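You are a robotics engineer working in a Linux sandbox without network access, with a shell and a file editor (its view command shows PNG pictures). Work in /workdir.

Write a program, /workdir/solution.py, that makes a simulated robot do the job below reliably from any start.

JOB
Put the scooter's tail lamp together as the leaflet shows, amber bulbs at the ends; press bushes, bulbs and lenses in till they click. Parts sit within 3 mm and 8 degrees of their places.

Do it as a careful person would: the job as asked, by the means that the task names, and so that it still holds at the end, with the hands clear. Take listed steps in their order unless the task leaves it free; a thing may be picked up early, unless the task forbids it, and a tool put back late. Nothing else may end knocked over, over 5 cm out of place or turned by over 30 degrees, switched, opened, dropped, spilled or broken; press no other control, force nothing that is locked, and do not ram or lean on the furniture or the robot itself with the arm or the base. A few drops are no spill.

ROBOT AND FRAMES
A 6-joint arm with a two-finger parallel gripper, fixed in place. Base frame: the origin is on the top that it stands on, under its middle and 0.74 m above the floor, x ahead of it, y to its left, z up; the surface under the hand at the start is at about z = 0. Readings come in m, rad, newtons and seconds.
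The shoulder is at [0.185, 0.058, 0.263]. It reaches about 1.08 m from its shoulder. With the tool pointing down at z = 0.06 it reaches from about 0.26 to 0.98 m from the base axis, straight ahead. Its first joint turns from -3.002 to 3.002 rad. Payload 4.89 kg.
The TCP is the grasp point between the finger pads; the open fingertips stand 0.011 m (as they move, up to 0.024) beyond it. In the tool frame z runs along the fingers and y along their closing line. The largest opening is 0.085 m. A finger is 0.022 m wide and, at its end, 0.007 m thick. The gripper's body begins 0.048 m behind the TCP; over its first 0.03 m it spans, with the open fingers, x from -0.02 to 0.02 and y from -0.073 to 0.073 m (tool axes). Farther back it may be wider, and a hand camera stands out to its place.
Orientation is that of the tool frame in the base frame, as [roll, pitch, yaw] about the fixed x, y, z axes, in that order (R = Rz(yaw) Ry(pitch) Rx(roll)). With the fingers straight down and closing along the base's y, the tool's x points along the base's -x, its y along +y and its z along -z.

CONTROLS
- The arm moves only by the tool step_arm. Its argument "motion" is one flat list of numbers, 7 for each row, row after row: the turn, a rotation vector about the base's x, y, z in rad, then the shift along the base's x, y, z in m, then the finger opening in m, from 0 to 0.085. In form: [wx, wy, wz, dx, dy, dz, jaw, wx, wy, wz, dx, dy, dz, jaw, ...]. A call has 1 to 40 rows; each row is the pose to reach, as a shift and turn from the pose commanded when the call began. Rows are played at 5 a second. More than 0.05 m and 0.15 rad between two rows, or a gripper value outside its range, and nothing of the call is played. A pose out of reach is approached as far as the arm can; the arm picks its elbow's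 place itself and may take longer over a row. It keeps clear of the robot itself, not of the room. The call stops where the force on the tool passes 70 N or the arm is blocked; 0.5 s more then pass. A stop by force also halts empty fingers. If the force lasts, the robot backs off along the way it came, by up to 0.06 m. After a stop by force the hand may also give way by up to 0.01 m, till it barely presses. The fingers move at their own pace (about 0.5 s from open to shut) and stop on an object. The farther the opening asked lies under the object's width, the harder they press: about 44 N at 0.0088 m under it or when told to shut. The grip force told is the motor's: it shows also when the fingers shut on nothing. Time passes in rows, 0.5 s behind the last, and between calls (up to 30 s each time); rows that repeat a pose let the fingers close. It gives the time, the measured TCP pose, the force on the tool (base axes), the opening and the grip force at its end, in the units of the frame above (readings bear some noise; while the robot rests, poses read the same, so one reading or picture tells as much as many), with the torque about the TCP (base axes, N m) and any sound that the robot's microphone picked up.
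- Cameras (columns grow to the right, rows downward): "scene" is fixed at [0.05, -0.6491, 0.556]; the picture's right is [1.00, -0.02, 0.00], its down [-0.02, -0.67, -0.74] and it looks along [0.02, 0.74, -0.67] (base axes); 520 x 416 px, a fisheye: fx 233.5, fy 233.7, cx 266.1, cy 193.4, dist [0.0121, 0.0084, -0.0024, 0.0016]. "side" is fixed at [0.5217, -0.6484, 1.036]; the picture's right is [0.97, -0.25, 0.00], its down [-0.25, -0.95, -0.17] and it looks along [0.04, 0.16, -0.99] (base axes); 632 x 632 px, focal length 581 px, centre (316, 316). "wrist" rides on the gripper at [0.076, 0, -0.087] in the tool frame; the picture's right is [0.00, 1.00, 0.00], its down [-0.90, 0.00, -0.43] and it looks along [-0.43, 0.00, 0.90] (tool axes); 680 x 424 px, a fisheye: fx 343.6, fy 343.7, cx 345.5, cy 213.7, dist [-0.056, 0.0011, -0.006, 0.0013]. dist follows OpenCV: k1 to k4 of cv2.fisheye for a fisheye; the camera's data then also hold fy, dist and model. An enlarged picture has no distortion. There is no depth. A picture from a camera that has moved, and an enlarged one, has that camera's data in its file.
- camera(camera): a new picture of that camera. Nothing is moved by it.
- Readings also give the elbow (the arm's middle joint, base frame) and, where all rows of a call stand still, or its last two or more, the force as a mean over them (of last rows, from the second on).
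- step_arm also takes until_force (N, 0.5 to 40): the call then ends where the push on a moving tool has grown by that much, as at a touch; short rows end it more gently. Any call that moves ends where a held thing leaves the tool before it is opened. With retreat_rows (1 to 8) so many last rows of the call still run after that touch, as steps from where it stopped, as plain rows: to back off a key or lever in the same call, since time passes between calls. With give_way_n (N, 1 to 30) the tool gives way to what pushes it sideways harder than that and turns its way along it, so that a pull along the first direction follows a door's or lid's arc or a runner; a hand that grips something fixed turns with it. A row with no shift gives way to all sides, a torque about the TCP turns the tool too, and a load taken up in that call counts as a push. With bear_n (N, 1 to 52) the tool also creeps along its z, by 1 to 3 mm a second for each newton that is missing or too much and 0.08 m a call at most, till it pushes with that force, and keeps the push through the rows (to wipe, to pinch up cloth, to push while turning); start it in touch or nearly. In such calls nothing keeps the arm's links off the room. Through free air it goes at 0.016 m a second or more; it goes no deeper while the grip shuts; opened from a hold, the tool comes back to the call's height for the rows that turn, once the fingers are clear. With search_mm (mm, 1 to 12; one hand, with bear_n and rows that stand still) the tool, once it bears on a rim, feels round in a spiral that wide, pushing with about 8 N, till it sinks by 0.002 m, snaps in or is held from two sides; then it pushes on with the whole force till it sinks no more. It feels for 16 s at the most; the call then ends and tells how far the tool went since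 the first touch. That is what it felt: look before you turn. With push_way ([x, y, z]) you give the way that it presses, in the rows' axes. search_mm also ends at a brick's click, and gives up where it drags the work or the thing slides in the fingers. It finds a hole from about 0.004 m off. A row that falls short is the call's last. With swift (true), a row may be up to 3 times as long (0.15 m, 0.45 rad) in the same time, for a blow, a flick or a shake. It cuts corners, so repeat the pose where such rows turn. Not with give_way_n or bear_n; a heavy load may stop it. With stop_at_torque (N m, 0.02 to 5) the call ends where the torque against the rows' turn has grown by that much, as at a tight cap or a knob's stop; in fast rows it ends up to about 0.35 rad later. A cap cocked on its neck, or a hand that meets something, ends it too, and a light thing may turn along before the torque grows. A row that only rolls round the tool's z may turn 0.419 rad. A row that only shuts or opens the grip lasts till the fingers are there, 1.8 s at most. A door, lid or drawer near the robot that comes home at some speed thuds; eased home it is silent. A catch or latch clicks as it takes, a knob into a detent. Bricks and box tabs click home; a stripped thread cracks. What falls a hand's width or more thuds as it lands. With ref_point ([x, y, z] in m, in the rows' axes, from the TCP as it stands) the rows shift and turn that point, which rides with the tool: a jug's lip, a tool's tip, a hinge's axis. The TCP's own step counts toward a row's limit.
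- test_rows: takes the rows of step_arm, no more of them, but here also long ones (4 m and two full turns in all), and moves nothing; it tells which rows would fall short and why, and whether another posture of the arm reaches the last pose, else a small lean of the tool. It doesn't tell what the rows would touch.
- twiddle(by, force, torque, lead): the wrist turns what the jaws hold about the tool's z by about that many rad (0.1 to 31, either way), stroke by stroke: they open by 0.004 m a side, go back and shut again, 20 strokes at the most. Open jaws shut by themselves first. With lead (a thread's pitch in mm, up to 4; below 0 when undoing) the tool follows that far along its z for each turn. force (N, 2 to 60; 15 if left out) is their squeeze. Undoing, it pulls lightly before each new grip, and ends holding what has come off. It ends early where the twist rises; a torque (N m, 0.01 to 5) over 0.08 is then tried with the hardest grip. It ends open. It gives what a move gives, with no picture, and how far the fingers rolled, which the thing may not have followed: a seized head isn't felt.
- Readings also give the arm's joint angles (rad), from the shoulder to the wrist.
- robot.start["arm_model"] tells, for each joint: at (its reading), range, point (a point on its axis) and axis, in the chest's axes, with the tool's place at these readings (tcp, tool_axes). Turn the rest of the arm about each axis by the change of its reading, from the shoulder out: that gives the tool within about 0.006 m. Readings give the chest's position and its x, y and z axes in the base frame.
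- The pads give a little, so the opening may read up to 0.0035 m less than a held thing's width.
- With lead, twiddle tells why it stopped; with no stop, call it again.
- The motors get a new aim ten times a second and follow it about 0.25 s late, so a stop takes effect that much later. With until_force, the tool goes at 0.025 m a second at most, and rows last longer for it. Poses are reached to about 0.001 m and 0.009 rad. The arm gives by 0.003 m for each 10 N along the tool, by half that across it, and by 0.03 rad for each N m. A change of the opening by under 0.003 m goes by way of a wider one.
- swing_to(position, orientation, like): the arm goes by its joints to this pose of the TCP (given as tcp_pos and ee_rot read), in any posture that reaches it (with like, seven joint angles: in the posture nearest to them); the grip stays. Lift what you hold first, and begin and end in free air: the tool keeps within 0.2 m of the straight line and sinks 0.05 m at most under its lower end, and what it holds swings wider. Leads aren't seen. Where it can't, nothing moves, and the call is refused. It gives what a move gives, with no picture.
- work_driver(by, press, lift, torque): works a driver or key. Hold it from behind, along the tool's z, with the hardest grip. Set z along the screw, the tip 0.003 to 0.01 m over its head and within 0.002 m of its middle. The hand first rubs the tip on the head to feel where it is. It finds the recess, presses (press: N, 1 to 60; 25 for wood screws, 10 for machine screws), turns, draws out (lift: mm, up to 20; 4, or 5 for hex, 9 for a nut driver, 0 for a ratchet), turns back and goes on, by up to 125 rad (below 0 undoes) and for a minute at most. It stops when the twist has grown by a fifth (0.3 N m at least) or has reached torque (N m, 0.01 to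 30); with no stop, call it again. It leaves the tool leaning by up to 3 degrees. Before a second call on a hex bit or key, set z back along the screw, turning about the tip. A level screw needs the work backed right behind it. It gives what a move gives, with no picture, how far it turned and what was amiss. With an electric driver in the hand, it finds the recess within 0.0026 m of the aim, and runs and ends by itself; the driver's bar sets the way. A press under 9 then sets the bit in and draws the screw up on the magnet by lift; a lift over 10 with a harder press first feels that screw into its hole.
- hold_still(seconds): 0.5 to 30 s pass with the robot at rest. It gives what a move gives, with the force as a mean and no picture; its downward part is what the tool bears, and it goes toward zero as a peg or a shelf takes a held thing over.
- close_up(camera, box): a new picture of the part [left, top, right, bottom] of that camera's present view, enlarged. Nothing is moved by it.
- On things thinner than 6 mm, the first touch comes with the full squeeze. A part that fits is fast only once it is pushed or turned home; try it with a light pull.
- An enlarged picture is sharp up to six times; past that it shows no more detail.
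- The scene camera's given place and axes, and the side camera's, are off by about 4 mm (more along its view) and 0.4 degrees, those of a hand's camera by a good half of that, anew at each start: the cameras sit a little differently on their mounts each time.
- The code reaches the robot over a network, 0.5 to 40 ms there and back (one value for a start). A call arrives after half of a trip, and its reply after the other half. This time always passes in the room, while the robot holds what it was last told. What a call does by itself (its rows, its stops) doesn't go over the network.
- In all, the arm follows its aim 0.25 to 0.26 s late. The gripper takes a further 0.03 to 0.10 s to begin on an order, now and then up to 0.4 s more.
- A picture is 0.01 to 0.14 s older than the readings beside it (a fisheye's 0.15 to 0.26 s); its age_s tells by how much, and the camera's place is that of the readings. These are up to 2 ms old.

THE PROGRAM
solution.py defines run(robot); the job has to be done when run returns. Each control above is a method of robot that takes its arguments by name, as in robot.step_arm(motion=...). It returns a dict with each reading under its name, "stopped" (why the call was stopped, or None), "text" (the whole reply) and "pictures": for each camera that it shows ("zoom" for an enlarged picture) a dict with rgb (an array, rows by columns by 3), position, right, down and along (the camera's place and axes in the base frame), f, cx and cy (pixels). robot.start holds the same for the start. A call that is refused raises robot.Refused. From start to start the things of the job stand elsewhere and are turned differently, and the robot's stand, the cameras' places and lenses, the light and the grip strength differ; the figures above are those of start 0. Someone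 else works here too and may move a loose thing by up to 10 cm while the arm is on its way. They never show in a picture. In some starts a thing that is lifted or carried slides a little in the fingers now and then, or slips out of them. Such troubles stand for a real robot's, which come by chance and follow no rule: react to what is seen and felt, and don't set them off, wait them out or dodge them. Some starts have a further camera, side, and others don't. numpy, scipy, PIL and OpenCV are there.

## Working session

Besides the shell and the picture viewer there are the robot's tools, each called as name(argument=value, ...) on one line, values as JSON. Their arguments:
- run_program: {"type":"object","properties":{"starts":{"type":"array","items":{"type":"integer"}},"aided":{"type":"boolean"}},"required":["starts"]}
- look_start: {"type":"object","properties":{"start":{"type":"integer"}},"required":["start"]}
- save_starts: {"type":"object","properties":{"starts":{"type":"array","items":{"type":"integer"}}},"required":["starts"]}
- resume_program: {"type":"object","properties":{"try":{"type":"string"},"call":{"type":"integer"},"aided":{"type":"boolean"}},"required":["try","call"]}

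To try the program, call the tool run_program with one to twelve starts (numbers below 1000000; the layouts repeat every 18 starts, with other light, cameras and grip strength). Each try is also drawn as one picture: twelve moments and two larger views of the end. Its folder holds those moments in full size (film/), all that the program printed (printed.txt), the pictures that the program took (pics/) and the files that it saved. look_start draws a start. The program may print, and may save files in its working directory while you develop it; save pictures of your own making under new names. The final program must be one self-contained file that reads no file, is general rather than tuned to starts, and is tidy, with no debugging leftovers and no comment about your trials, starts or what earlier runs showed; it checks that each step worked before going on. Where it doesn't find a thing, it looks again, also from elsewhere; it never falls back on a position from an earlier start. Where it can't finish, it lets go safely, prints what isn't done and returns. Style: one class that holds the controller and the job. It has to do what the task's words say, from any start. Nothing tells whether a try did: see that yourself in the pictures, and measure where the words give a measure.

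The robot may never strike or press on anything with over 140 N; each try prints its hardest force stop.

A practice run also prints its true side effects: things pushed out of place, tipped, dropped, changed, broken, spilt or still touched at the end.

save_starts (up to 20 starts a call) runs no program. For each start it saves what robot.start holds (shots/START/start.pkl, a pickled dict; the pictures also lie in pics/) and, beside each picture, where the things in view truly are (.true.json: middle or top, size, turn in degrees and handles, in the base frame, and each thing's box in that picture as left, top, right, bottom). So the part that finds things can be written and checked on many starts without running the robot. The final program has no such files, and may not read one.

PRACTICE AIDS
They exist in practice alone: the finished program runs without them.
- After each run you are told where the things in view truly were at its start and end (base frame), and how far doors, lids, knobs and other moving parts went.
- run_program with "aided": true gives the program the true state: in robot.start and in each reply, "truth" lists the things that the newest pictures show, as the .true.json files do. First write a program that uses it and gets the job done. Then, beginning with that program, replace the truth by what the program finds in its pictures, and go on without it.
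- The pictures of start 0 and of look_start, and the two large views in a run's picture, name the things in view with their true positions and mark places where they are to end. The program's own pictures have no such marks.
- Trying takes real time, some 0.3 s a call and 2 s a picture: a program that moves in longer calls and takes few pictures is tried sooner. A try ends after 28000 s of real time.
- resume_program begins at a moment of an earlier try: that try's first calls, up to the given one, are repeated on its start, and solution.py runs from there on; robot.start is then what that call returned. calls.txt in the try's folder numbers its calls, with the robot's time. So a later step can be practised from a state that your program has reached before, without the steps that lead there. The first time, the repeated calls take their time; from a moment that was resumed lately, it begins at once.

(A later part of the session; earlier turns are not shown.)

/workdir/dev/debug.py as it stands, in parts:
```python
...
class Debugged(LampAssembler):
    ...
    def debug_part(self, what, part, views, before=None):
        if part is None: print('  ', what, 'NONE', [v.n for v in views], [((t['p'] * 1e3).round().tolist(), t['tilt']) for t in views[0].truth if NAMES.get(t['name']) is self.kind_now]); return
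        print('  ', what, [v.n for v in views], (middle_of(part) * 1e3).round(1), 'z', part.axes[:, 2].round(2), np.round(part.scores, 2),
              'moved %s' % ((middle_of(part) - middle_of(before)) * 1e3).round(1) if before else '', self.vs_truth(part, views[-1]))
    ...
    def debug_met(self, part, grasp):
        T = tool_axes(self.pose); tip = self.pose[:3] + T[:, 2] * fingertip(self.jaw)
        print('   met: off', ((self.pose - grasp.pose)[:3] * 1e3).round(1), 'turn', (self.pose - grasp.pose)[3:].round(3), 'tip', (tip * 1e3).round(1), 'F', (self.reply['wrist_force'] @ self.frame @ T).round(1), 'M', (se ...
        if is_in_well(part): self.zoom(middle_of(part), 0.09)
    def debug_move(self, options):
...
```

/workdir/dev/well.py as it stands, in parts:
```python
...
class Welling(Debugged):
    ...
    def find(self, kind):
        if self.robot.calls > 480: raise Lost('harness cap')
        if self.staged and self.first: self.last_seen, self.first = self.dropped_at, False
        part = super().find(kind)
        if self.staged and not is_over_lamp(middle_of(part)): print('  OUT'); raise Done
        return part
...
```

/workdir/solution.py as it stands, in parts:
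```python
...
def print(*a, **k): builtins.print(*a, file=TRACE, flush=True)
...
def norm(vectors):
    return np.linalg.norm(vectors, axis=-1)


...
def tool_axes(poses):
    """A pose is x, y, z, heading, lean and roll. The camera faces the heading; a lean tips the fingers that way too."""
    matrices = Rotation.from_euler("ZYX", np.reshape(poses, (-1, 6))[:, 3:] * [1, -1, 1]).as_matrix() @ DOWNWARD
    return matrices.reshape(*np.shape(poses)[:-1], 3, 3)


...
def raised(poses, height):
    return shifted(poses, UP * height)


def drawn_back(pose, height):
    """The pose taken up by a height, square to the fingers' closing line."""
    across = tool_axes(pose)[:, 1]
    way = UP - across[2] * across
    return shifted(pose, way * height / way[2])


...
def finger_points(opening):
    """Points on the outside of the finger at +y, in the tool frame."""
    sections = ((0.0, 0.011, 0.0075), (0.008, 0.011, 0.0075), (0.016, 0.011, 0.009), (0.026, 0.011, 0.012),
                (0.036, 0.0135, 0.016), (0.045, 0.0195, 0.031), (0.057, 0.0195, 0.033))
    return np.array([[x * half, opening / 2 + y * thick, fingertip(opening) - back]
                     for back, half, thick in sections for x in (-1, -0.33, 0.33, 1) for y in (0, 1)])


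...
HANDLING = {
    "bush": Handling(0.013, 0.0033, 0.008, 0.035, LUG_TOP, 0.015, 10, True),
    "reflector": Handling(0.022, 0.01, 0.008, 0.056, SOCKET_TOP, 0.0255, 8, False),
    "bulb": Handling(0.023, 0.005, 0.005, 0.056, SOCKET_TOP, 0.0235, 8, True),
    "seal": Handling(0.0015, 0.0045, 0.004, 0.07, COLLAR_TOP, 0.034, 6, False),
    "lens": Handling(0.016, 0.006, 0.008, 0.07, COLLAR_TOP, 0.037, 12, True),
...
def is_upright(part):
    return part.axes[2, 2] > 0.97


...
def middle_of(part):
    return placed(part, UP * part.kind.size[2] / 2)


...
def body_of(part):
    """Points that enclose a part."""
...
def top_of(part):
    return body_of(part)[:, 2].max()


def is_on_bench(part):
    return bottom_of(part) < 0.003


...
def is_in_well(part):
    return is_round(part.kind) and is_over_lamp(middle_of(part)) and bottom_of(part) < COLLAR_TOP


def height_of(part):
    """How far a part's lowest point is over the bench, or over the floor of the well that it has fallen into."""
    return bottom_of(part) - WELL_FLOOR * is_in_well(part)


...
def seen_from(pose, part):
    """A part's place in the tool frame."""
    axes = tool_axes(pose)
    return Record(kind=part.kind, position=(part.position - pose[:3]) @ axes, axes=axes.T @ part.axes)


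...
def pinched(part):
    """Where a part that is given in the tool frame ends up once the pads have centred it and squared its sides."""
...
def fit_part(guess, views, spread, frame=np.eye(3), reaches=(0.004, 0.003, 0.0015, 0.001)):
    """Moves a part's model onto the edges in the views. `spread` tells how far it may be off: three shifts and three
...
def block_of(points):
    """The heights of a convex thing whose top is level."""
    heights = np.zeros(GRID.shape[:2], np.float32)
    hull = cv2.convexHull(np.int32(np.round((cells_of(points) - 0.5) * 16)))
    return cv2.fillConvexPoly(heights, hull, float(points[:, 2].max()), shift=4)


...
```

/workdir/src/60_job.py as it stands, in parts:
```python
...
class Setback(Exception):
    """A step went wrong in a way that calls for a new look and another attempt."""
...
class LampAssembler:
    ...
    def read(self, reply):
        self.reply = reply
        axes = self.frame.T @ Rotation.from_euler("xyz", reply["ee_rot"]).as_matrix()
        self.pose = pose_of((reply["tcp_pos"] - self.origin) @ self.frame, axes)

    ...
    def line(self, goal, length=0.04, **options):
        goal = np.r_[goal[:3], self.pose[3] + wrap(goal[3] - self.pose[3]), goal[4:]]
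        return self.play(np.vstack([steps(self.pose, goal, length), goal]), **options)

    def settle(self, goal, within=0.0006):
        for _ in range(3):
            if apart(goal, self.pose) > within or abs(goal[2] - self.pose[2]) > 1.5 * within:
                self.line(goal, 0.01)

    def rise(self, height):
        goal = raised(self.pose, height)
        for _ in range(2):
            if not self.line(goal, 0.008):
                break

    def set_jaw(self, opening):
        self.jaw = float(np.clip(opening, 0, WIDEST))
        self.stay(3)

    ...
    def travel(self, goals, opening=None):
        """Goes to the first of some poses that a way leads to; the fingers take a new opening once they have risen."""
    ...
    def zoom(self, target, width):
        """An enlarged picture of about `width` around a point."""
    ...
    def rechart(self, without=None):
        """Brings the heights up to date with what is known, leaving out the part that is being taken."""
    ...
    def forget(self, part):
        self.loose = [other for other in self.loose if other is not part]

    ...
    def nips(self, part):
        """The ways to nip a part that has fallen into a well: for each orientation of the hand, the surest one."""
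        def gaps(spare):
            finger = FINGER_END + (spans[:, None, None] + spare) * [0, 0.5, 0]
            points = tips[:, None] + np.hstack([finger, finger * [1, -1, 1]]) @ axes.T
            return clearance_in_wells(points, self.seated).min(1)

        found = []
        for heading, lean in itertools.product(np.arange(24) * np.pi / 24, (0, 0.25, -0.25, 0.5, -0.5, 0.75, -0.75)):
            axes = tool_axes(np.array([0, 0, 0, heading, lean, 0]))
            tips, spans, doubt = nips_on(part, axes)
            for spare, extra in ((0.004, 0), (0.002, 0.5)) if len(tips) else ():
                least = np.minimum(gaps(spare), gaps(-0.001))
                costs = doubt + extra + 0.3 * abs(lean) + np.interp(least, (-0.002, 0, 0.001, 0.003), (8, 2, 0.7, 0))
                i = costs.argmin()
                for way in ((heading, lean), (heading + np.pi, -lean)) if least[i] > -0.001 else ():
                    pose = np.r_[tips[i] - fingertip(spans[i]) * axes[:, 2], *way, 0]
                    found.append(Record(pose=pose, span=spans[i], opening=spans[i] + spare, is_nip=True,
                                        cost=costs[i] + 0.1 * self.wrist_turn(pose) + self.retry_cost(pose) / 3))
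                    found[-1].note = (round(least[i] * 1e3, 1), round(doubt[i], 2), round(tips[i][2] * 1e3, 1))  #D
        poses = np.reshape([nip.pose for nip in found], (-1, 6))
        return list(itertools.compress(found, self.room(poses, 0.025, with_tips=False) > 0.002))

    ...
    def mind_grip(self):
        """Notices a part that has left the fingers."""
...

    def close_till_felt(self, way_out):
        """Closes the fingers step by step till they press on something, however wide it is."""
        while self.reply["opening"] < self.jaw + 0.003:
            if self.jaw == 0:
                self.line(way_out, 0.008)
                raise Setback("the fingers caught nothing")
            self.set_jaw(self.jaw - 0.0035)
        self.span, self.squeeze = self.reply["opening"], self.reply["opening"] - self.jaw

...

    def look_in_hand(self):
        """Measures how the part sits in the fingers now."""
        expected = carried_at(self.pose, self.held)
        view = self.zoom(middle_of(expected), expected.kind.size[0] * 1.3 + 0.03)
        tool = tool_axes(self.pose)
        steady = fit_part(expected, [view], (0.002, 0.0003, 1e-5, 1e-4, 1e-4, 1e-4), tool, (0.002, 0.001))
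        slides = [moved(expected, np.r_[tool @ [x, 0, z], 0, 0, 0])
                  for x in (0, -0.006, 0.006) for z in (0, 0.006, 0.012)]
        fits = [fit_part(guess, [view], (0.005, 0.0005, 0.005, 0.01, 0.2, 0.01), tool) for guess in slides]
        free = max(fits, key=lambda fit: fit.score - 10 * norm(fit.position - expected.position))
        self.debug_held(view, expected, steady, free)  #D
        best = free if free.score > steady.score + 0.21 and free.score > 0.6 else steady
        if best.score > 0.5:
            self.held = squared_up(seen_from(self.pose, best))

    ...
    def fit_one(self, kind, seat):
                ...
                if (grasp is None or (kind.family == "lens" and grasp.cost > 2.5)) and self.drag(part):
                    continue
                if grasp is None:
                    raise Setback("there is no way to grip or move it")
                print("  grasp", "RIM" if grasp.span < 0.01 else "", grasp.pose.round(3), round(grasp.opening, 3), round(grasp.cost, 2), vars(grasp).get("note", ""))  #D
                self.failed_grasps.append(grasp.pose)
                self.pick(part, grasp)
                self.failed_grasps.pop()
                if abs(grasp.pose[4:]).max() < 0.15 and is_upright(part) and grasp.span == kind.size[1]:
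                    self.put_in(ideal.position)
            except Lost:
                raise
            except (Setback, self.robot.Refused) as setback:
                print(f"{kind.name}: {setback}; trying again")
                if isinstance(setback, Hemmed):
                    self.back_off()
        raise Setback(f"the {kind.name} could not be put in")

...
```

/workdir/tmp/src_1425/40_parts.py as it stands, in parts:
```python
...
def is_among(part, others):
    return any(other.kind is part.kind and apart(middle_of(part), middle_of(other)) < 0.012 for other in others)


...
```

```bash
cd /workdir && python3 - <<'E'
p='src/60_job.py'; s=open(p).read()
old=s[s.index("    def close_till_felt"):s.index("    def look_in_hand")]
new='''    def grip(self, part, grasp):
        """Closes the fingers on a part. Gives its place in the tool frame."""
        by_rim = grasp.span < part.kind.size[1]
        self.span, self.squeeze = grasp.span, HANDLING[part.kind.family].squeeze
        if part.kind.family == "seal":
            # The pad that arrives first tips a seal, so it is centred and freed again before it is gripped.
            self.set_jaw(self.span + 0.0002)
            self.set_jaw(self.span + 0.0035)
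            if middle_of(part)[2] < 0.0035 or by_rim:
                self.line(raised(self.pose, -0.004), 0.0005, until_force=1.5)
        self.set_jaw(self.span - self.squeeze)
        return seen_from(self.pose, part) if by_rim else pinched(seen_from(self.pose, part))

    def nip_out(self, part, grasp, way_out):
        """Closes the fingers step by step till they press on a part, and draws it gently out of its well.
        Gives its place in the tool frame."""
        while self.jaw > 0 and self.reply["opening"] < self.jaw + 0.003:
            self.set_jaw(self.jaw - 0.0035)
        held = seen_from(self.pose, part)
        self.span, self.squeeze = self.reply["opening"], self.reply["opening"] - self.jaw
        print("  grip", (1e3 * (self.pose - grasp.pose)[:3]).round(1), self.reply["opening"])  #D
        if self.squeeze < 0.003 or self.line(way_out, 0.004, until_force=8):
            self.set_jaw(grasp.opening)
            self.line(way_out, 0.008)
            raise Setback("it could not be drawn out")
        return held

    def pick(self, part, grasp):
        """Takes hold of a part, after a last look from just above it."""
        lowest_finger = (finger_points(grasp.opening) @ tool_axes(grasp.pose).T)[:, 2].min() + grasp.pose[2]
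        above = top_of(part) + 0.016 - lowest_finger
        self.rechart()
        start = self.travel(drawn_back(grasp.pose, above), grasp.opening)
        if not is_in_well(part):
            view = self.zoom(middle_of(part), part.kind.size[0] * 1.3 + 0.03)
            now = fit_part(part, [view], (0.003, 0.003, 1e-5, 1e-4, 1e-4, 0.05))
            self.debug_part("pregrasp", now, [view], part)  #D
            if now.score < 0.5 or norm(middle_of(now) - middle_of(part)) > 0.003:
                raise Setback("it is no longer where it was")
        self.settle(start)
        if (self.line(drawn_back(grasp.pose, 0.004), 0.005, until_force=5)
                or self.line(grasp.pose, 0.002, until_force=5)):
            self.debug_met(part, grasp)  #D
            if self.pose[2] - grasp.pose[2] > 0.002:
                self.line(start, 0.008)
                raise Setback("a finger met something")
        else:
            self.settle(grasp.pose, 0.001)
        self.held = self.nip_out(part, grasp, start) if grasp.is_nip else self.grip(part, grasp)
        self.forget(part)
        if is_on_bench(part):
            self.signs[2] += block_of(body_of(part)) > 0
        if not grasp.is_nip: print("  grip", (1e3 * (self.pose - grasp.pose)[:3]).round(1), self.reply["opening"], self.reply["grip_force"], "held", (middle_of(self.held) * 1e3).round(1))  #D
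        self.mind_grip()
        self.rechart()
        self.rise(0.012)
        self.mind_grip()

'''
s=s.replace(old,new)
s=s.replace('''                least = np.minimum(gaps(spare), gaps(-0.001))
''','''                least = np.minimum.reduce([gaps(spare), gaps(-0.001), gaps(-0.005) + 0.001])
''')
s=s.replace('''                if abs(grasp.pose[4:]).max() < 0.15 and is_upright(part) and grasp.span == kind.size[1]:
''','''                if abs(grasp.pose[4:]).max() < 0.15 and is_upright(part) and self.span == kind.size[1]:
''') if False else s
open(p,'w').write(s)
E
sed -i 's/        if is_in_well(part): self.zoom(middle_of(part), 0.09)//' dev/debug.py
sed -i 's/self.robot.calls > 480/self.robot.calls > 380/; s/^SEED, KIND, ROUNDS = .*/SEED, KIND, ROUNDS = 4, 0, 3/' dev/well.py
dev/build.sh final && python3 dev/lint.py | grep -v "shadows\|unused local"; awk 'length>120' solution.py; cp solution.py tmp/final_1505.py; dev/build.sh debug dev/well.py
```

```text
1828 solution.py
unused __init__
unused run
long 1
        if part.score > least and height_of(part) > (-0.005 if is_in_well(part) else -0.003) and not is_among(part, seated):
1970 solution.py
```

run_program(starts=[4,5], aided=true)

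```text
start 4: the program ran to its end; ended at 313 s after 243 calls; force stops 0; side effects: none; picture: runs/059_start4/film.png
truly, at the start (base frame, m): square reflector middle [0.452, -0.371, 0.012], turned -29.0 degrees; square grey seal middle [0.518, -0.106, 0.011], turned -76.0 degrees; long reflector middle [0.424, -0.239, 0.012], turned 95.0 degrees; long grey seal middle [0.699, -0.254, 0.011], turned -42.0 degrees; square reflector middle [0.634, 0.029, 0.012], turned 77.0 degrees; square grey seal middle [0.633, -0.183, 0.011], turned -47.0 degrees; amber lens middle [0.693, -0.542, 0.014], turned 53.0 degrees; amber flasher bulb middle [0.583, -0.417, 0.023], turned -50.0 degrees; red lens middle [0.813, -0.484, 0.014], turned -139.0 degrees; clear stop bulb middle [0.452, -0.553, 0.017], turned 58.0 degrees; clear stop bulb middle [0.506, -0.478, 0.017], turned -141.0 degrees; amber lens middle [0.756, -0.634, 0.014], turned -66.0 degrees; amber flasher bulb middle [0.548, -0.46, 0.017], turned -130.0 degrees; blue mounting bush middle [0.758, -0.317, 0.009], turned 41.0 degrees; blue mounting bush middle [0.81, -0.321, 0.009], turned 137.0 degrees; bulb holder block middle [0.599, -0.436, 0.009], turned -50.0 degrees
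truly, at the end (base frame, m): square reflector middle [0.452, -0.371, 0.012], turned -29.0 degrees; square grey seal middle [0.518, -0.106, 0.011], turned -76.0 degrees; long reflector middle [0.424, -0.239, 0.012], turned 95.0 degrees; long grey seal middle [0.699, -0.254, 0.011], turned -42.0 degrees; square reflector middle [0.634, 0.029, 0.012], turned 77.0 degrees; square grey seal middle [0.633, -0.183, 0.011], turned -47.0 degrees; amber lens middle [0.693, -0.542, 0.014], turned 53.0 degrees; amber flasher bulb middle [0.583, -0.417, 0.023], turned -50.0 degrees; red lens middle [0.813, -0.484, 0.014], turned -139.0 degrees; clear stop bulb middle [0.452, -0.553, 0.017], turned 58.0 degrees; clear stop bulb middle [0.506, -0.478, 0.017], turned -141.0 degrees; amber lens middle [0.756, -0.634, 0.014], turned -66.0 degrees; amber flasher bulb middle [0.548, -0.46, 0.017], turned -130.0 degrees; blue mounting bush middle [0.758, -0.317, 0.009], turned 41.0 degrees; blue mounting bush middle [0.507, -0.268, 0.009], turned 2.0 degrees; seal rest middle [0.633, -0.183, 0.005], turned -47.0 degrees

start 5: the program ran to its end; ended at 636 s after 394 calls; force stops 0; side effects: none; picture: runs/059_start5/film.png
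truly, at the start (base frame, m): square reflector middle [0.509, -0.384, 0.012], turned 32.0 degrees; square grey seal middle [0.623, -0.106, 0.011], turned -28.0 degrees; long reflector middle [0.576, -0.256, 0.012], turned 35.0 degrees; long grey seal middle [0.825, -0.246, 0.011], turned -45.0 degrees; square reflector middle [0.418, -0.421, 0.012], turned -112.0 degrees; square grey seal middle [0.697, -0.15, 0.011], turned -47.0 degrees; amber lens middle [0.589, -0.485, 0.014], turned -131.0 degrees; amber flasher bulb middle [0.67, -0.384, 0.023], turned -59.0 degrees; red lens middle [0.878, -0.479, 0.014], turned -129.0 degrees; clear stop bulb middle [0.654, -0.536, 0.017], turned -71.0 degrees; clear stop bulb middle [0.596, -0.321, 0.017], turned -11.0 degrees; amber lens middle [0.846, -0.667, 0.014], turned 108.0 degrees; amber flasher bulb middle [0.696, -0.426, 0.023], turned -59.0 degrees; blue mounting bush middle [0.855, -0.427, 0.009], turned 44.0 degrees; blue mounting bush middle [0.929, -0.331, 0.009], turned 18.0 degrees; red pole washer middle [0.426, -0.11, 0.019], turned -45.0 degrees
truly, at the end (base frame, m): square reflector middle [0.509, -0.384, 0.012], turned 32.0 degrees; square grey seal middle [0.623, -0.106, 0.011], turned -28.0 degrees; long reflector middle [0.576, -0.256, 0.012], turned 35.0 degrees; long grey seal middle [0.825, -0.246, 0.011], turned -45.0 degrees; square reflector middle [0.418, -0.421, 0.012], turned -112.0 degrees; square grey seal middle [0.697, -0.15, 0.011], turned -47.0 degrees; amber lens middle [0.589, -0.485, 0.014], turned -131.0 degrees; amber flasher bulb middle [0.67, -0.384, 0.023], turned -59.0 degrees; red lens middle [0.878, -0.479, 0.014], turned -129.0 degrees; clear stop bulb middle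 [0.654, -0.536, 0.017], turned -71.0 degrees; clear stop bulb middle [0.596, -0.321, 0.017], turned -11.0 degrees; amber lens middle [0.846, -0.667, 0.014], turned 108.0 degrees; amber flasher bulb middle [0.696, -0.426, 0.023], turned -59.0 degrees; blue mounting bush middle [0.796, -0.39, 0.029], turned 86.0 degrees; blue mounting bush middle [0.812, -0.373, 0.028], turned 60.0 degrees; bulb holder block middle [0.683, -0.405, 0.009], turned -59.0 degrees
```

```bash
cd /workdir && cp tmp/final_1505.py solution.py; python3 dev/wells.py 059 900; tail -3 runs/059_start*/trace.txt | cut -c1-200
```

```text
059_start4  0 (-96,11,29 t57/61 e-0.2,0.4,0.5) NIP1.4,2.15,36.2 o11.4 down (-179,-17,9 t61/61 e-0.4,0.8,0.1) OUT
059_start4  1 (0,4,29 t180/180 e-0.4,-0.2,-0.3) NIP2.9,0.34,36.0 o9.8 down (-179,2,9 t180/180 e-0.1,0.7,-0.8) OUT
059_start4  2 (51,-11,51 t162/143 e1.8,0.9,3.8) g o16.0 down (-173,-29,9 t90/90 e-0.7,0.2,-0.5) OUT
059_start5  0 (136,5,9 t90/90 e-0.7,-0.8,0.) OUT
059_start5  1 (66,-9,30 t96/90 e-0.1,-0.6,0.8) NIP1.0,2.16,35.9 <a finger met s> (70,12,30 t27/32 e-0.1,-0.3,0.2) NIP1.1,1.69,36.2 o0.0 <it could not b> (68,12,29 t55/66 e-0.8,-0.3,1.2) NIP2.4,3.3,38.2 o0.2 <it could not b> (66,-9,29 t84/90 e-0.3,-0.6,0.) NIP1.6,2.18,40.1 o0.0 <it could not b> (66,-12,29 t54/61 e-0.6,-0.6,1.3) NIP1.1,2.62,42.6 o0.0 <it could not b> (65,-11,29 t62/66 e0.,-0.1,0.6) NIP1.0,2.55,36.6 <a finger met s> (66,-11,29 t59/66 e0.2,0.1,0.9) NIP1.7,2.86,36.9 o0.0 <it could not b> (68,12,29 t55/61 e-0.4,-0.9,1.2) NIP1.2,2.51,35.9 o0.0 <it could not b> (68,-10,29 t84/90 e-0.1,-0.2,0.) NIP1.3,1.62,35.6 o0.2 <it could not b> (68,-10,29 t78/90 e0.1,-0.4,-0.1) NIP0.3,0.26,25.4 <a finger met s> (68,-10,29 t79/90 e0.1,-0.4,-0.1) NIP0.3,0.3,25.4 <a finger met s> (68,-10,30 t95/90 e-0.2,-0.5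,0.7) NIP1.2,2.02,36.9 o13.6 <it could not b> GAVE UP harness captail: option used in invalid context -- 3
```

```bash
cd /workdir && python3 - <<'E'
p='src/40_parts.py'; s=open(p).read()
s=s.replace('''        if part.score > least and height_of(part) > (-0.005 if is_in_well(part) else -0.003) and not is_among(part, seated):
''','''        sunk = height_of(part) < (-0.005 if is_in_well(part) else -0.003)
        if part.score > least and not sunk and not is_among(part, seated):
''')
open(p,'w').write(s)
E
dev/build.sh final && python3 dev/lint.py | grep -v "shadows\|unused local"; awk 'length>120' solution.py; grep -n "debug\|#D\|truth\|open(\|note" solution.py; grep -n "print(" solution.py; cp solution.py tmp/final_1518.py; rm -rf tmp/src_1518; cp -r src tmp/src_1518
```

```text
1829 solution.py
unused __init__
unused run
long 0
1330:        """Takes note of the wanted parts that a view shows on the bench."""
1378:        def is_open(part):
1609:    def shifts_to_the_open(self, part):
1638:        for shift in self.shifts_to_the_open(part):
1800:                print(f"{kind.name}: {setback}; trying again")
1822:            print("The lamp is put together.")
1824:            print(f"Stopped: {setback}. Not in place:", ", ".join(kind.name for kind, _ in tasks[len(self.seated):]))
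```

run_program(starts=[123,124,125,126,127,128])

```text
start 123: the program ran to its end; ended at 677 s after 593 calls; force stops 0; side effects: none; picture: runs/060_start123/film.png
truly, at the start (base frame, m): square reflector middle [0.394, -0.167, 0.012], turned -88.0 degrees; square grey seal middle [0.554, -0.113, 0.011], turned -48.0 degrees; long reflector middle [0.48, -0.252, 0.012], turned -93.0 degrees; long grey seal middle [0.7, -0.242, 0.011], turned -45.0 degrees; square reflector middle [0.353, -0.386, 0.012], turned -50.0 degrees; square grey seal middle [0.619, -0.169, 0.011], turned -46.0 degrees; amber lens middle [0.777, -0.343, 0.014], turned -97.0 degrees; amber flasher bulb middle [0.555, -0.361, 0.017], turned 17.0 degrees; red lens middle [0.825, -0.503, 0.014], turned -78.0 degrees; clear stop bulb middle [0.647, -0.538, 0.017], turned 135.0 degrees; clear stop bulb middle [0.471, -0.481, 0.017], turned 43.0 degrees; amber lens middle [0.735, -0.666, 0.014], turned -4.0 degrees; amber flasher bulb middle [0.673, -0.593, 0.017], turned 81.0 degrees; blue mounting bush middle [0.617, -0.413, 0.009], turned -172.0 degrees; blue mounting bush middle [0.602, -0.59, 0.009], turned 60.0 degrees
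truly, at the end (base frame, m): square reflector middle [0.706, -0.426, 0.032], turned -45.0 degrees; square grey seal middle [0.706, -0.426, 0.036], turned -45.0 degrees; long reflector middle [0.649, -0.369, 0.032], turned -45.0 degrees; long grey seal middle [0.649, -0.369, 0.036], turned -45.0 degrees; square reflector middle [0.592, -0.312, 0.032], turned -135.0 degrees; square grey seal middle [0.592, -0.311, 0.035], turned -45.0 degrees; amber lens middle [0.592, -0.312, 0.051], turned -45.0 degrees; amber flasher bulb middle [0.592, -0.312, 0.04], turned 92.0 degrees; red lens middle [0.649, -0.369, 0.051], turned -45.0 degrees; clear stop bulb middle [0.635, -0.355, 0.04], turned 165.0 degrees; clear stop bulb middle [0.663, -0.383, 0.04], turned 59.0 degrees; amber lens middle [0.706, -0.426, 0.051], turned -45.0 degrees; amber flasher bulb middle [0.706, -0.426, 0.04], turned 140.0 degrees; blue mounting bush middle [0.639, -0.292, 0.024], turned 14.0 degrees; blue mounting bush middle [0.726, -0.38, 0.024], turned 90.0 degrees; bulb holder block middle [0.578, -0.44, 0.009], turned -45.0 degrees
amber lens: it is no longer where it was; trying again
The lamp is put together.

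start 124: the program ran to its end; ended at 729 s after 645 calls; force stops 0; side effects: none; picture: runs/060_start124/film.png
truly, at the start (base frame, m): square reflector middle [0.347, -0.279, 0.012], turned -90.0 degrees; square grey seal middle [0.444, -0.014, 0.011], turned -23.0 degrees; long reflector middle [0.41, -0.151, 0.012], turned 123.0 degrees; long grey seal middle [0.622, -0.166, 0.011], turned -50.0 degrees; square reflector middle [0.357, -0.073, 0.012], turned 67.0 degrees; square grey seal middle [0.507, -0.095, 0.011], turned -70.0 degrees; amber lens middle [0.618, -0.484, 0.014], turned 143.0 degrees; amber flasher bulb middle [0.53, -0.324, 0.017], turned -14.0 degrees; red lens middle [0.753, -0.436, 0.014], turned 146.0 degrees; clear stop bulb middle [0.521, -0.501, 0.017], turned 138.0 degrees; clear stop bulb middle [0.433, -0.268, 0.017], turned 90.0 degrees; amber lens middle [0.585, -0.612, 0.014], turned 64.0 degrees; amber flasher bulb middle [0.469, -0.486, 0.017], turned -135.0 degrees; blue mounting bush middle [0.91, -0.397, 0.009], turned -108.0 degrees; blue mounting bush middle [0.677, -0.527, 0.009], turned -78.0 degrees; bulb holder block middle [0.508, -0.369, 0.009], turned -45.0 degrees
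truly, at the end (base frame, m): square reflector middle [0.521, -0.241, 0.032], turned 45.0 degrees; square grey seal middle [0.636, -0.356, 0.036], turned -45.0 degrees; long reflector middle [0.578, -0.298, 0.032], turned 135.0 degrees; long grey seal middle [0.578, -0.298, 0.036], turned -45.0 degrees; square reflector middle [0.635, -0.355, 0.032], turned 45.0 degrees; square grey seal middle [0.521, -0.24, 0.036], turned -45.0 degrees; amber lens middle [0.521, -0.241, 0.051], turned 135.0 degrees; amber flasher bulb middle [0.521, -0.241, 0.04], turned -108.0 degrees; red lens middle [0.578, -0.298, 0.051], turned 135.0 degrees; clear stop bulb middle [0.564, -0.284, 0.04], turned 153.0 degrees; clear stop bulb middle [0.593, -0.313, 0.04], turned 105.0 degrees; amber lens middle [0.636, -0.356, 0.051], turned 135.0 degrees; amber flasher bulb middle [0.636, -0.356, 0.04], turned -120.0 degrees; blue mounting bush middle [0.655, -0.309, 0.024], turned -88.0 degrees; blue mounting bush middle [0.568, -0.221, 0.024], turned -78.0 degrees; bulb holder block middle [0.508, -0.369, 0.009], turned -45.0 degrees
blue bush: it is no longer where it was; trying again
amber lens: it slipped out of the fingers; trying again
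The lamp is put together.

start 125: the program ran to its end; ended at 754 s after 658 calls; force stops 0; side effects: none; picture: runs/060_start125/film.png
truly, at the start (base frame, m): square reflector middle [0.431, -0.193, 0.012], turned 176.0 degrees; square grey seal middle [0.641, -0.063, 0.011], turned -37.0 degrees; long reflector middle [0.58, -0.177, 0.012], turned 43.0 degrees; long grey seal middle [0.828, -0.229, 0.011], turned -47.0 degrees; square reflector middle [0.454, -0.358, 0.012], turned 143.0 degrees; square grey seal middle [0.73, -0.141, 0.011], turned -66.0 degrees; amber lens middle [0.871, -0.486, 0.014], turned -47.0 degrees; amber flasher bulb middle [0.589, -0.45, 0.017], turned 0.0 degrees; red lens middle [0.749, -0.573, 0.014], turned 128.0 degrees; clear stop bulb middle [0.654, -0.459, 0.017], turned 72.0 degrees; clear stop bulb middle [0.618, -0.239, 0.017], turned -116.0 degrees; amber lens middle [0.627, -0.524, 0.014], turned -120.0 degrees; amber flasher bulb middle [0.708, -0.43, 0.023], turned -46.0 degrees; blue mounting bush middle [0.878, -0.61, 0.009], turned -132.0 degrees; blue mounting bush middle [0.891, -0.316, 0.009], turned -63.0 degrees; bulb holder block middle [0.69, -0.412, 0.009], turned -46.0 degrees
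truly, at the end (base frame, m): square reflector middle [0.812, -0.391, 0.032], turned -135.0 degrees; square grey seal middle [0.813, -0.391, 0.036], turned -45.0 degrees; long reflector middle [0.755, -0.334, 0.032], turned 135.0 degrees; long grey seal middle [0.755, -0.334, 0.036], turned -45.0 degrees; square reflector middle [0.698, -0.277, 0.032], turned 45.0 degrees; square grey seal middle [0.698, -0.277, 0.036], turned -45.0 degrees; amber lens middle [0.698, -0.276, 0.051], turned -45.0 degrees; amber flasher bulb middle [0.812, -0.391, 0.04], turned 14.0 degrees; red lens middle [0.755, -0.334, 0.051], turned 135.0 degrees; clear stop bulb middle [0.741, -0.32, 0.04], turned 86.0 degrees; clear stop bulb middle [0.769, -0.348, 0.04], turned -116.0 degrees; amber lens middle [0.812, -0.391, 0.051], turned -135.0 degrees; amber flasher bulb middle [0.698, -0.276, 0.04], turned -33.0 degrees; blue mounting bush middle [0.745, -0.257, 0.024], turned -74.0 degrees; blue mounting bush middle [0.832, -0.344, 0.024], turned -1.0 degrees; bulb holder block middle [0.69, -0.412, 0.009], turned -46.0 degrees
The lamp is put together.

start 126: the program ran to its end; ended at 624 s after 547 calls; force stops 0; side effects: none; picture: runs/060_start126/film.png
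truly, at the start (base frame, m): square reflector middle [0.46, -0.466, 0.012], turned -14.0 degrees; square grey seal middle [0.505, -0.056, 0.011], turned -14.0 degrees; long reflector middle [0.393, -0.214, 0.012], turned -109.0 degrees; long grey seal middle [0.68, -0.22, 0.011], turned -36.0 degrees; square reflector middle [0.351, -0.344, 0.012], turned 4.0 degrees; square grey seal middle [0.554, -0.138, 0.011], turned -43.0 degrees; amber lens middle [0.683, -0.668, 0.014], turned -165.0 degrees; amber flasher bulb middle [0.496, -0.203, 0.017], turned -151.0 degrees; red lens middle [0.739, -0.507, 0.014], turned -34.0 degrees; clear stop bulb middle [0.625, -0.426, 0.017], turned -146.0 degrees; clear stop bulb middle [0.443, -0.293, 0.017], turned -49.0 degrees; amber lens middle [0.562, -0.583, 0.014], turned -76.0 degrees; amber flasher bulb middle [0.542, -0.429, 0.023], turned -49.0 degrees; blue mounting bush middle [0.806, -0.317, 0.009], turned 121.0 degrees; blue mounting bush middle [0.822, -0.498, 0.009], turned -174.0 degrees; bulb holder block middle [0.526, -0.41, 0.009], turned -49.0 degrees
truly, at the end (base frame, m): square reflector middle [0.557, -0.276, 0.032], turned 135.0 degrees; square grey seal middle [0.671, -0.391, 0.035], turned -46.0 degrees; long reflector middle [0.614, -0.333, 0.032], turned -45.0 degrees; long grey seal middle [0.614, -0.334, 0.036], turned -45.0 degrees; square reflector middle [0.672, -0.391, 0.032], turned 45.0 degrees; square grey seal middle [0.557, -0.276, 0.036], turned -45.0 degrees; amber lens middle [0.671, -0.391, 0.051], turned -135.0 degrees; amber flasher bulb middle [0.671, -0.391, 0.04], turned -151.0 degrees; red lens middle [0.614, -0.334, 0.051], turned -45.0 degrees; clear stop bulb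 middle [0.6, -0.319, 0.04], turned 139.0 degrees; clear stop bulb middle [0.628, -0.348, 0.04], turned -34.0 degrees; amber lens middle [0.557, -0.276, 0.051], turned -45.0 degrees; amber flasher bulb middle [0.557, -0.276, 0.04], turned -36.0 degrees; blue mounting bush middle [0.691, -0.344, 0.024], turned 16.0 degrees; blue mounting bush middle [0.603, -0.256, 0.024], turned -143.0 degrees; bulb holder block middle [0.526, -0.41, 0.009], turned -49.0 degrees
The lamp is put together.

start 127: the program ran to its end; ended at 671 s after 562 calls; force stops 0; side effects: none; picture: runs/060_start127/film.png
truly, at the start (base frame, m): square reflector middle [0.287, -0.229, 0.012], turned -104.0 degrees; square grey seal middle [0.526, -0.082, 0.011], turned -73.0 degrees; long reflector middle [0.455, -0.192, 0.012], turned 137.0 degrees; long grey seal middle [0.708, -0.246, 0.011], turned -50.0 degrees; square reflector middle [0.431, -0.273, 0.012], turned 120.0 degrees; square grey seal middle [0.608, -0.172, 0.011], turned -45.0 degrees; amber lens middle [0.634, -0.632, 0.014], turned -48.0 degrees; amber flasher bulb middle [0.537, -0.459, 0.017], turned 155.0 degrees; red lens middle [0.806, -0.517, 0.014], turned -49.0 degrees; clear stop bulb middle [0.691, -0.534, 0.017], turned 61.0 degrees; clear stop bulb middle [0.449, -0.389, 0.017], turned 162.0 degrees; amber lens middle [0.757, -0.599, 0.014], turned -16.0 degrees; amber flasher bulb middle [0.658, -0.573, 0.017], turned -76.0 degrees; blue mounting bush middle [0.864, -0.487, 0.009], turned -35.0 degrees; blue mounting bush middle [0.596, -0.526, 0.009], turned 79.0 degrees
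truly, at the end (base frame, m): square reflector middle [0.706, -0.426, 0.032], turned -44.0 degrees; square grey seal middle [0.707, -0.426, 0.035], turned -45.0 degrees; long reflector middle [0.65, -0.369, 0.032], turned 135.0 degrees; long grey seal middle [0.649, -0.369, 0.036], turned -45.0 degrees; square reflector middle [0.592, -0.312, 0.032], turned -135.0 degrees; square grey seal middle [0.592, -0.312, 0.036], turned -45.0 degrees; amber lens middle [0.706, -0.426, 0.051], turned -135.0 degrees; amber flasher bulb middle [0.592, -0.312, 0.04], turned 157.0 degrees; red lens middle [0.649, -0.369, 0.051], turned -45.0 degrees; clear stop bulb middle [0.635, -0.355, 0.04], turned 106.0 degrees; clear stop bulb middle [0.663, -0.383, 0.04], turned 173.0 degrees; amber lens middle [0.592, -0.312, 0.051], turned 45.0 degrees; amber flasher bulb middle [0.706, -0.426, 0.04], turned -32.0 degrees; blue mounting bush middle [0.726, -0.38, 0.024], turned -79.0 degrees; blue mounting bush middle [0.639, -0.292, 0.024], turned 49.0 degrees; bulb holder block middle [0.578, -0.44, 0.009], turned -45.0 degrees
The lamp is put together.

start 128: the program ran to its end; ended at 682 s after 608 calls; force stops 0; side effects: none; picture: runs/060_start128/film.png
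truly, at the start (base frame, m): square reflector middle [0.469, -0.273, 0.012], turned 45.0 degrees; square grey seal middle [0.544, -0.074, 0.011], turned -63.0 degrees; long reflector middle [0.389, -0.46, 0.012], turned -133.0 degrees; long grey seal middle [0.751, -0.229, 0.011], turned -46.0 degrees; square reflector middle [0.369, -0.25, 0.012], turned 135.0 degrees; square grey seal middle [0.626, -0.149, 0.011], turned -16.0 degrees; amber lens middle [0.511, -0.476, 0.014], turned 59.0 degrees; amber flasher bulb middle [0.66, -0.418, 0.023], turned -48.0 degrees; red lens middle [0.896, -0.502, 0.014], turned -45.0 degrees; clear stop bulb middle [0.735, -0.555, 0.017], turned 151.0 degrees; clear stop bulb middle [0.558, -0.371, 0.017], turned 75.0 degrees; amber lens middle [0.737, -0.639, 0.014], turned 128.0 degrees; amber flasher bulb middle [0.694, -0.455, 0.023], turned -48.0 degrees; blue mounting bush middle [0.806, -0.519, 0.009], turned -119.0 degrees; blue mounting bush middle [0.986, -0.443, 0.009], turned -66.0 degrees
truly, at the end (base frame, m): square reflector middle [0.627, -0.276, 0.032], turned -45.0 degrees; square grey seal middle [0.742, -0.391, 0.036], turned -45.0 degrees; long reflector middle [0.684, -0.334, 0.032], turned -45.0 degrees; long grey seal middle [0.685, -0.334, 0.035], turned -45.0 degrees; square reflector middle [0.741, -0.391, 0.032], turned 135.0 degrees; square grey seal middle [0.627, -0.276, 0.035], turned -45.0 degrees; amber lens middle [0.627, -0.276, 0.051], turned 45.0 degrees; amber flasher bulb middle [0.627, -0.276, 0.04], turned -33.0 degrees; red lens middle [0.684, -0.334, 0.051], turned -45.0 degrees; clear stop bulb middle [0.67, -0.32, 0.04], turned -149.0 degrees; clear stop bulb middle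 [0.699, -0.348, 0.04], turned 91.0 degrees; amber lens middle [0.742, -0.391, 0.051], turned -135.0 degrees; amber flasher bulb middle [0.742, -0.391, 0.04], turned -34.0 degrees; blue mounting bush middle [0.762, -0.344, 0.024], turned -120.0 degrees; blue mounting bush middle [0.674, -0.257, 0.024], turned -37.0 degrees; bulb holder block middle [0.677, -0.436, 0.009], turned -48.0 degrees
The lamp is put together.
```

run_program(starts=[129,130,131,132,133,134])

```text
start 129: the program ran to its end; ended at 789 s after 698 calls; force stops 0; side effects: none; picture: runs/061_start129/film.png
truly, at the start (base frame, m): square reflector middle [0.504, -0.141, 0.012], turned -148.0 degrees; square grey seal middle [0.439, -0.084, 0.011], turned -77.0 degrees; long reflector middle [0.441, -0.209, 0.012], turned 46.0 degrees; long grey seal middle [0.747, -0.229, 0.011], turned -43.0 degrees; square reflector middle [0.336, -0.212, 0.012], turned 25.0 degrees; square grey seal middle [0.621, -0.09, 0.011], turned -70.0 degrees; amber lens middle [0.727, -0.455, 0.014], turned -53.0 degrees; amber flasher bulb middle [0.499, -0.259, 0.017], turned 166.0 degrees; red lens middle [0.855, -0.485, 0.014], turned 162.0 degrees; clear stop bulb middle [0.618, -0.5, 0.017], turned -16.0 degrees; clear stop bulb middle [0.463, -0.359, 0.017], turned 38.0 degrees; amber lens middle [0.534, -0.621, 0.014], turned 154.0 degrees; amber flasher bulb middle [0.552, -0.479, 0.017], turned -92.0 degrees; blue mounting bush middle [0.579, -0.428, 0.009], turned -67.0 degrees; blue mounting bush middle [0.824, -0.389, 0.009], turned 32.0 degrees; seal rest middle [0.439, -0.084, 0.005], turned -77.0 degrees
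truly, at the end (base frame, m): square reflector middle [0.592, -0.241, 0.032], turned 135.0 degrees; square grey seal middle [0.706, -0.355, 0.036], turned -45.0 degrees; long reflector middle [0.65, -0.298, 0.032], turned 135.0 degrees; long grey seal middle [0.649, -0.298, 0.036], turned -45.0 degrees; square reflector middle [0.707, -0.356, 0.032], turned 45.0 degrees; square grey seal middle [0.592, -0.24, 0.035], turned -45.0 degrees; amber lens middle [0.592, -0.241, 0.051], turned -45.0 degrees; amber flasher bulb middle [0.592, -0.241, 0.04], turned -180.0 degrees; red lens middle [0.649, -0.298, 0.051], turned 135.0 degrees; clear stop bulb middle [0.635, -0.284, 0.04], turned -1.0 degrees; clear stop bulb middle [0.663, -0.312, 0.04], turned 56.0 degrees; amber lens middle [0.707, -0.355, 0.051], turned 45.0 degrees; amber flasher bulb middle [0.707, -0.355, 0.04], turned -77.0 degrees; blue mounting bush middle [0.639, -0.221, 0.024], turned -38.0 degrees; blue mounting bush middle [0.726, -0.309, 0.024], turned -165.0 degrees; bulb holder block middle [0.579, -0.369, 0.009], turned -45.0 degrees
blue bush: it is no longer where it was; trying again
amber lens: it slipped out of the fingers; trying again
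The lamp is put together.

start 130: the program ran to its end; ended at 793 s after 699 calls; force stops 0; side effects: none; picture: runs/061_start130/film.png
truly, at the start (base frame, m): square reflector middle [0.452, -0.371, 0.012], turned -29.0 degrees; square grey seal middle [0.518, -0.106, 0.011], turned -76.0 degrees; long reflector middle [0.424, -0.239, 0.012], turned 95.0 degrees; long grey seal middle [0.699, -0.254, 0.011], turned -42.0 degrees; square reflector middle [0.634, 0.029, 0.012], turned 77.0 degrees; square grey seal middle [0.633, -0.183, 0.011], turned -47.0 degrees; amber lens middle [0.693, -0.542, 0.014], turned 53.0 degrees; amber flasher bulb middle [0.583, -0.417, 0.023], turned -50.0 degrees; red lens middle [0.813, -0.484, 0.014], turned -139.0 degrees; clear stop bulb middle [0.452, -0.553, 0.017], turned 58.0 degrees; clear stop bulb middle [0.506, -0.478, 0.017], turned -141.0 degrees; amber lens middle [0.756, -0.634, 0.014], turned -66.0 degrees; amber flasher bulb middle [0.548, -0.46, 0.017], turned -130.0 degrees; blue mounting bush middle [0.758, -0.317, 0.009], turned 41.0 degrees; blue mounting bush middle [0.81, -0.321, 0.009], turned 137.0 degrees
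truly, at the end (base frame, m): square reflector middle [0.592, -0.312, 0.032], turned 45.0 degrees; square grey seal middle [0.706, -0.426, 0.036], turned -45.0 degrees; long reflector middle [0.649, -0.369, 0.032], turned 135.0 degrees; long grey seal middle [0.649, -0.369, 0.036], turned -46.0 degrees; square reflector middle [0.707, -0.426, 0.032], turned 135.0 degrees; square grey seal middle [0.592, -0.312, 0.036], turned -45.0 degrees; amber lens middle [0.592, -0.312, 0.051], turned 45.0 degrees; amber flasher bulb middle [0.592, -0.312, 0.04], turned -35.0 degrees; red lens middle [0.649, -0.369, 0.051], turned -46.0 degrees; clear stop bulb middle [0.663, -0.383, 0.04], turned 72.0 degrees; clear stop bulb middle [0.635, -0.355, 0.04], turned -125.0 degrees; amber lens middle [0.707, -0.426, 0.051], turned -45.0 degrees; amber flasher bulb middle [0.707, -0.426, 0.04], turned -120.0 degrees; blue mounting bush middle [0.726, -0.379, 0.024], turned 25.0 degrees; blue mounting bush middle [0.639, -0.292, 0.024], turned 138.0 degrees; bulb holder block middle [0.599, -0.436, 0.009], turned -50.0 degrees
The lamp is put together.

start 131: the program ran to its end; ended at 838 s after 737 calls; force stops 0; side effects: none; picture: runs/061_start131/film.png
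truly, at the start (base frame, m): square reflector middle [0.509, -0.384, 0.012], turned 32.0 degrees; square grey seal middle [0.623, -0.105, 0.011], turned -28.0 degrees; long reflector middle [0.576, -0.256, 0.012], turned 35.0 degrees; long grey seal middle [0.825, -0.246, 0.011], turned -45.0 degrees; square reflector middle [0.418, -0.421, 0.012], turned -112.0 degrees; square grey seal middle [0.697, -0.15, 0.011], turned -47.0 degrees; amber lens middle [0.59, -0.485, 0.014], turned -131.0 degrees; amber flasher bulb middle [0.67, -0.383, 0.023], turned -59.0 degrees; red lens middle [0.878, -0.478, 0.014], turned -129.0 degrees; clear stop bulb middle [0.654, -0.536, 0.017], turned -71.0 degrees; clear stop bulb middle [0.596, -0.321, 0.017], turned -11.0 degrees; amber lens middle [0.846, -0.667, 0.014], turned 109.0 degrees; amber flasher bulb middle [0.696, -0.426, 0.023], turned -59.0 degrees; blue mounting bush middle [0.855, -0.426, 0.009], turned 44.0 degrees; blue mounting bush middle [0.93, -0.331, 0.009], turned 18.0 degrees; red pole washer middle [0.426, -0.11, 0.019], turned -45.0 degrees
truly, at the end (base frame, m): square reflector middle [0.698, -0.277, 0.032], turned -45.0 degrees; square grey seal middle [0.812, -0.391, 0.035], turned -45.0 degrees; long reflector middle [0.755, -0.333, 0.032], turned 135.0 degrees; long grey seal middle [0.756, -0.334, 0.036], turned -45.0 degrees; square reflector middle [0.813, -0.391, 0.032], turned -136.0 degrees; square grey seal middle [0.698, -0.277, 0.036], turned -45.0 degrees; amber lens middle [0.698, -0.276, 0.051], turned -135.0 degrees; amber flasher bulb middle [0.698, -0.276, 0.04], turned -44.0 degrees; red lens middle [0.755, -0.333, 0.051], turned -45.0 degrees; clear stop bulb middle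 [0.741, -0.319, 0.04], turned -42.0 degrees; clear stop bulb middle [0.769, -0.348, 0.04], turned 5.0 degrees; amber lens middle [0.813, -0.391, 0.051], turned 45.0 degrees; amber flasher bulb middle [0.813, -0.391, 0.04], turned -44.0 degrees; blue mounting bush middle [0.832, -0.344, 0.024], turned 163.0 degrees; blue mounting bush middle [0.745, -0.256, 0.024], turned -26.0 degrees; bulb holder block middle [0.683, -0.405, 0.009], turned -59.0 degrees
blue bush: it slipped out of the fingers; trying again
The lamp is put together.

start 132: the program ran to its end; ended at 650 s after 585 calls; force stops 0; side effects: none; picture: runs/061_start132/film.png
truly, at the start (base frame, m): square reflector middle [0.421, -0.477, 0.012], turned -53.0 degrees; square grey seal middle [0.5, -0.066, 0.011], turned -35.0 degrees; long reflector middle [0.407, -0.216, 0.012], turned -150.0 degrees; long grey seal middle [0.67, -0.206, 0.011], turned -45.0 degrees; square reflector middle [0.37, -0.388, 0.012], turned -137.0 degrees; square grey seal middle [0.56, -0.146, 0.011], turned -48.0 degrees; amber lens middle [0.776, -0.47, 0.014], turned -171.0 degrees; amber flasher bulb middle [0.458, -0.435, 0.017], turned -141.0 degrees; red lens middle [0.607, -0.623, 0.014], turned -138.0 degrees; clear stop bulb middle [0.558, -0.489, 0.017], turned -112.0 degrees; clear stop bulb middle [0.497, -0.197, 0.017], turned -59.0 degrees; amber lens middle [0.894, -0.485, 0.014], turned 63.0 degrees; amber flasher bulb middle [0.518, -0.47, 0.017], turned -26.0 degrees; blue mounting bush middle [0.59, -0.523, 0.009], turned 115.0 degrees; blue mounting bush middle [0.733, -0.289, 0.009], turned 113.0 degrees; black pickup middle [0.402, 0.02, 0.014], turned -37.0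 degrees
truly, at the end (base frame, m): square reflector middle [0.557, -0.276, 0.032], turned -135.0 degrees; square grey seal middle [0.671, -0.39, 0.036], turned -45.0 degrees; long reflector middle [0.614, -0.333, 0.032], turned -45.0 degrees; long grey seal middle [0.614, -0.333, 0.035], turned -45.0 degrees; square reflector middle [0.671, -0.39, 0.032], turned -135.0 degrees; square grey seal middle [0.557, -0.276, 0.036], turned -45.0 degrees; amber lens middle [0.557, -0.276, 0.051], turned -135.0 degrees; amber flasher bulb middle [0.671, -0.391, 0.04], turned -125.0 degrees; red lens middle [0.614, -0.334, 0.051], turned 135.0 degrees; clear stop bulb middle [0.6, -0.319, 0.04], turned -97.0 degrees; clear stop bulb middle [0.628, -0.348, 0.04], turned -59.0 degrees; amber lens middle [0.671, -0.391, 0.051], turned 135.0 degrees; amber flasher bulb middle [0.557, -0.276, 0.04], turned -11.0 degrees; blue mounting bush middle [0.691, -0.344, 0.024], turned 131.0 degrees; blue mounting bush middle [0.603, -0.256, 0.024], turned 99.0 degrees; bulb holder block middle [0.543, -0.404, 0.009], turned -45.0 degrees
The lamp is put together.

start 133: the program ran to its end; ended at 616 s after 566 calls; force stops 0; side effects: none; picture: runs/061_start133/film.png
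truly, at the start (base frame, m): square reflector middle [0.39, 0.032, 0.012], turned -97.0 degrees; square grey seal middle [0.366, 0.338, 0.011], turned -25.0 degrees; long reflector middle [0.374, 0.21, 0.012], turned 129.0 degrees; long grey seal middle [0.582, 0.367, 0.011], turned -3.0 degrees; square reflector middle [0.551, 0.061, 0.012], turned -102.0 degrees; square grey seal middle [0.481, 0.373, 0.011], turned 4.0 degrees; amber lens middle [0.691, 0.045, 0.014], turned 52.0 degrees; amber flasher bulb middle [0.484, 0.132, 0.017], turned -73.0 degrees; red lens middle [0.869, 0.167, 0.014], turned 64.0 degrees; clear stop bulb middle [0.695, 0.148, 0.023], turned 0.0 degrees; clear stop bulb middle [0.498, -0.009, 0.017], turned 117.0 degrees; amber lens middle [0.82, 0.291, 0.014], turned -164.0 degrees; amber flasher bulb middle [0.643, 0.19, 0.017], turned -150.0 degrees; blue mounting bush middle [0.791, 0.225, 0.009], turned 180.0 degrees; blue mounting bush middle [0.938, 0.418, 0.009], turned 102.0 degrees
truly, at the end (base frame, m): square reflector middle [0.701, 0.248, 0.032], turned -90.0 degrees; square grey seal middle [0.701, 0.248, 0.036], turned 0.0 degrees; long reflector middle [0.62, 0.248, 0.032], turned 180.0 degrees; long grey seal middle [0.62, 0.248, 0.036], turned 0.0 degrees; square reflector middle [0.539, 0.248, 0.032], turned -180.0 degrees; square grey seal middle [0.539, 0.248, 0.035], turned 0.0 degrees; amber lens middle [0.701, 0.248, 0.051], turned 90.0 degrees; amber flasher bulb middle [0.701, 0.248, 0.04], turned -58.0 degrees; red lens middle [0.62, 0.248, 0.051], turned 180.0 degrees; clear stop bulb middle [0.6, 0.248, 0.04], turned 12.0 degrees; clear stop bulb middle [0.64, 0.248, 0.04], turned 147.0 degrees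; amber lens middle [0.539, 0.248, 0.051], turned -90.0 degrees; amber flasher bulb middle [0.539, 0.248, 0.04], turned -76.0 degrees; blue mounting bush middle [0.682, 0.295, 0.024], turned -165.0 degrees; blue mounting bush middle [0.558, 0.295, 0.024], turned 161.0 degrees; bulb holder block middle [0.62, 0.148, 0.009], turned 0.0 degrees
The lamp is put together.

start 134: the program ran to its end; ended at 675 s after 593 calls; force stops 0; side effects: none; picture: runs/061_start134/film.png
truly, at the start (base frame, m): square reflector middle [0.514, -0.154, 0.012], turned 26.0 degrees; square grey seal middle [0.562, 0.015, 0.011], turned -63.0 degrees; long reflector middle [0.42, -0.334, 0.012], turned -14.0 degrees; long grey seal middle [0.76, -0.159, 0.011], turned -48.0 degrees; square reflector middle [0.437, -0.085, 0.012], turned 149.0 degrees; square grey seal middle [0.636, -0.055, 0.011], turned -59.0 degrees; amber lens middle [0.615, -0.495, 0.014], turned -13.0 degrees; amber flasher bulb middle [0.494, -0.371, 0.017], turned -52.0 degrees; red lens middle [0.854, -0.402, 0.014], turned -141.0 degrees; clear stop bulb middle [0.767, -0.433, 0.017], turned -102.0 degrees; clear stop bulb middle [0.588, -0.279, 0.023], turned -48.0 degrees; amber lens middle [0.774, -0.561, 0.014], turned -32.0 degrees; amber flasher bulb middle [0.537, -0.388, 0.017], turned -179.0 degrees; blue mounting bush middle [0.962, -0.365, 0.009], turned -21.0 degrees; blue mounting bush middle [0.812, -0.223, 0.009], turned -12.0 degrees; yellow locking pin middle [0.419, 0.024, 0.017], turned -45.0 degrees
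truly, at the end (base frame, m): square reflector middle [0.627, -0.205, 0.032], turned -45.0 degrees; square grey seal middle [0.742, -0.32, 0.036], turned -45.0 degrees; long reflector middle [0.684, -0.262, 0.032], turned -45.0 degrees; long grey seal middle [0.684, -0.263, 0.036], turned -45.0 degrees; square reflector middle [0.742, -0.32, 0.032], turned 136.0 degrees; square grey seal middle [0.627, -0.205, 0.036], turned -45.0 degrees; amber lens middle [0.627, -0.206, 0.051], turned 45.0 degrees; amber flasher bulb middle [0.742, -0.32, 0.04], turned -21.0 degrees; red lens middle [0.685, -0.263, 0.051], turned -45.0 degrees; clear stop bulb middle [0.67, -0.249, 0.04], turned -57.0 degrees; clear stop bulb middle [0.699, -0.277, 0.04], turned -33.0 degrees; amber lens middle [0.742, -0.32, 0.051], turned -45.0 degrees; amber flasher bulb middle [0.627, -0.206, 0.04], turned -165.0 degrees; blue mounting bush middle [0.762, -0.273, 0.024], turned 83.0 degrees; blue mounting bush middle [0.674, -0.186, 0.024], turned 33.0 degrees; bulb holder block middle [0.638, -0.335, 0.009], turned -48.0 degrees
The lamp is put together.
```

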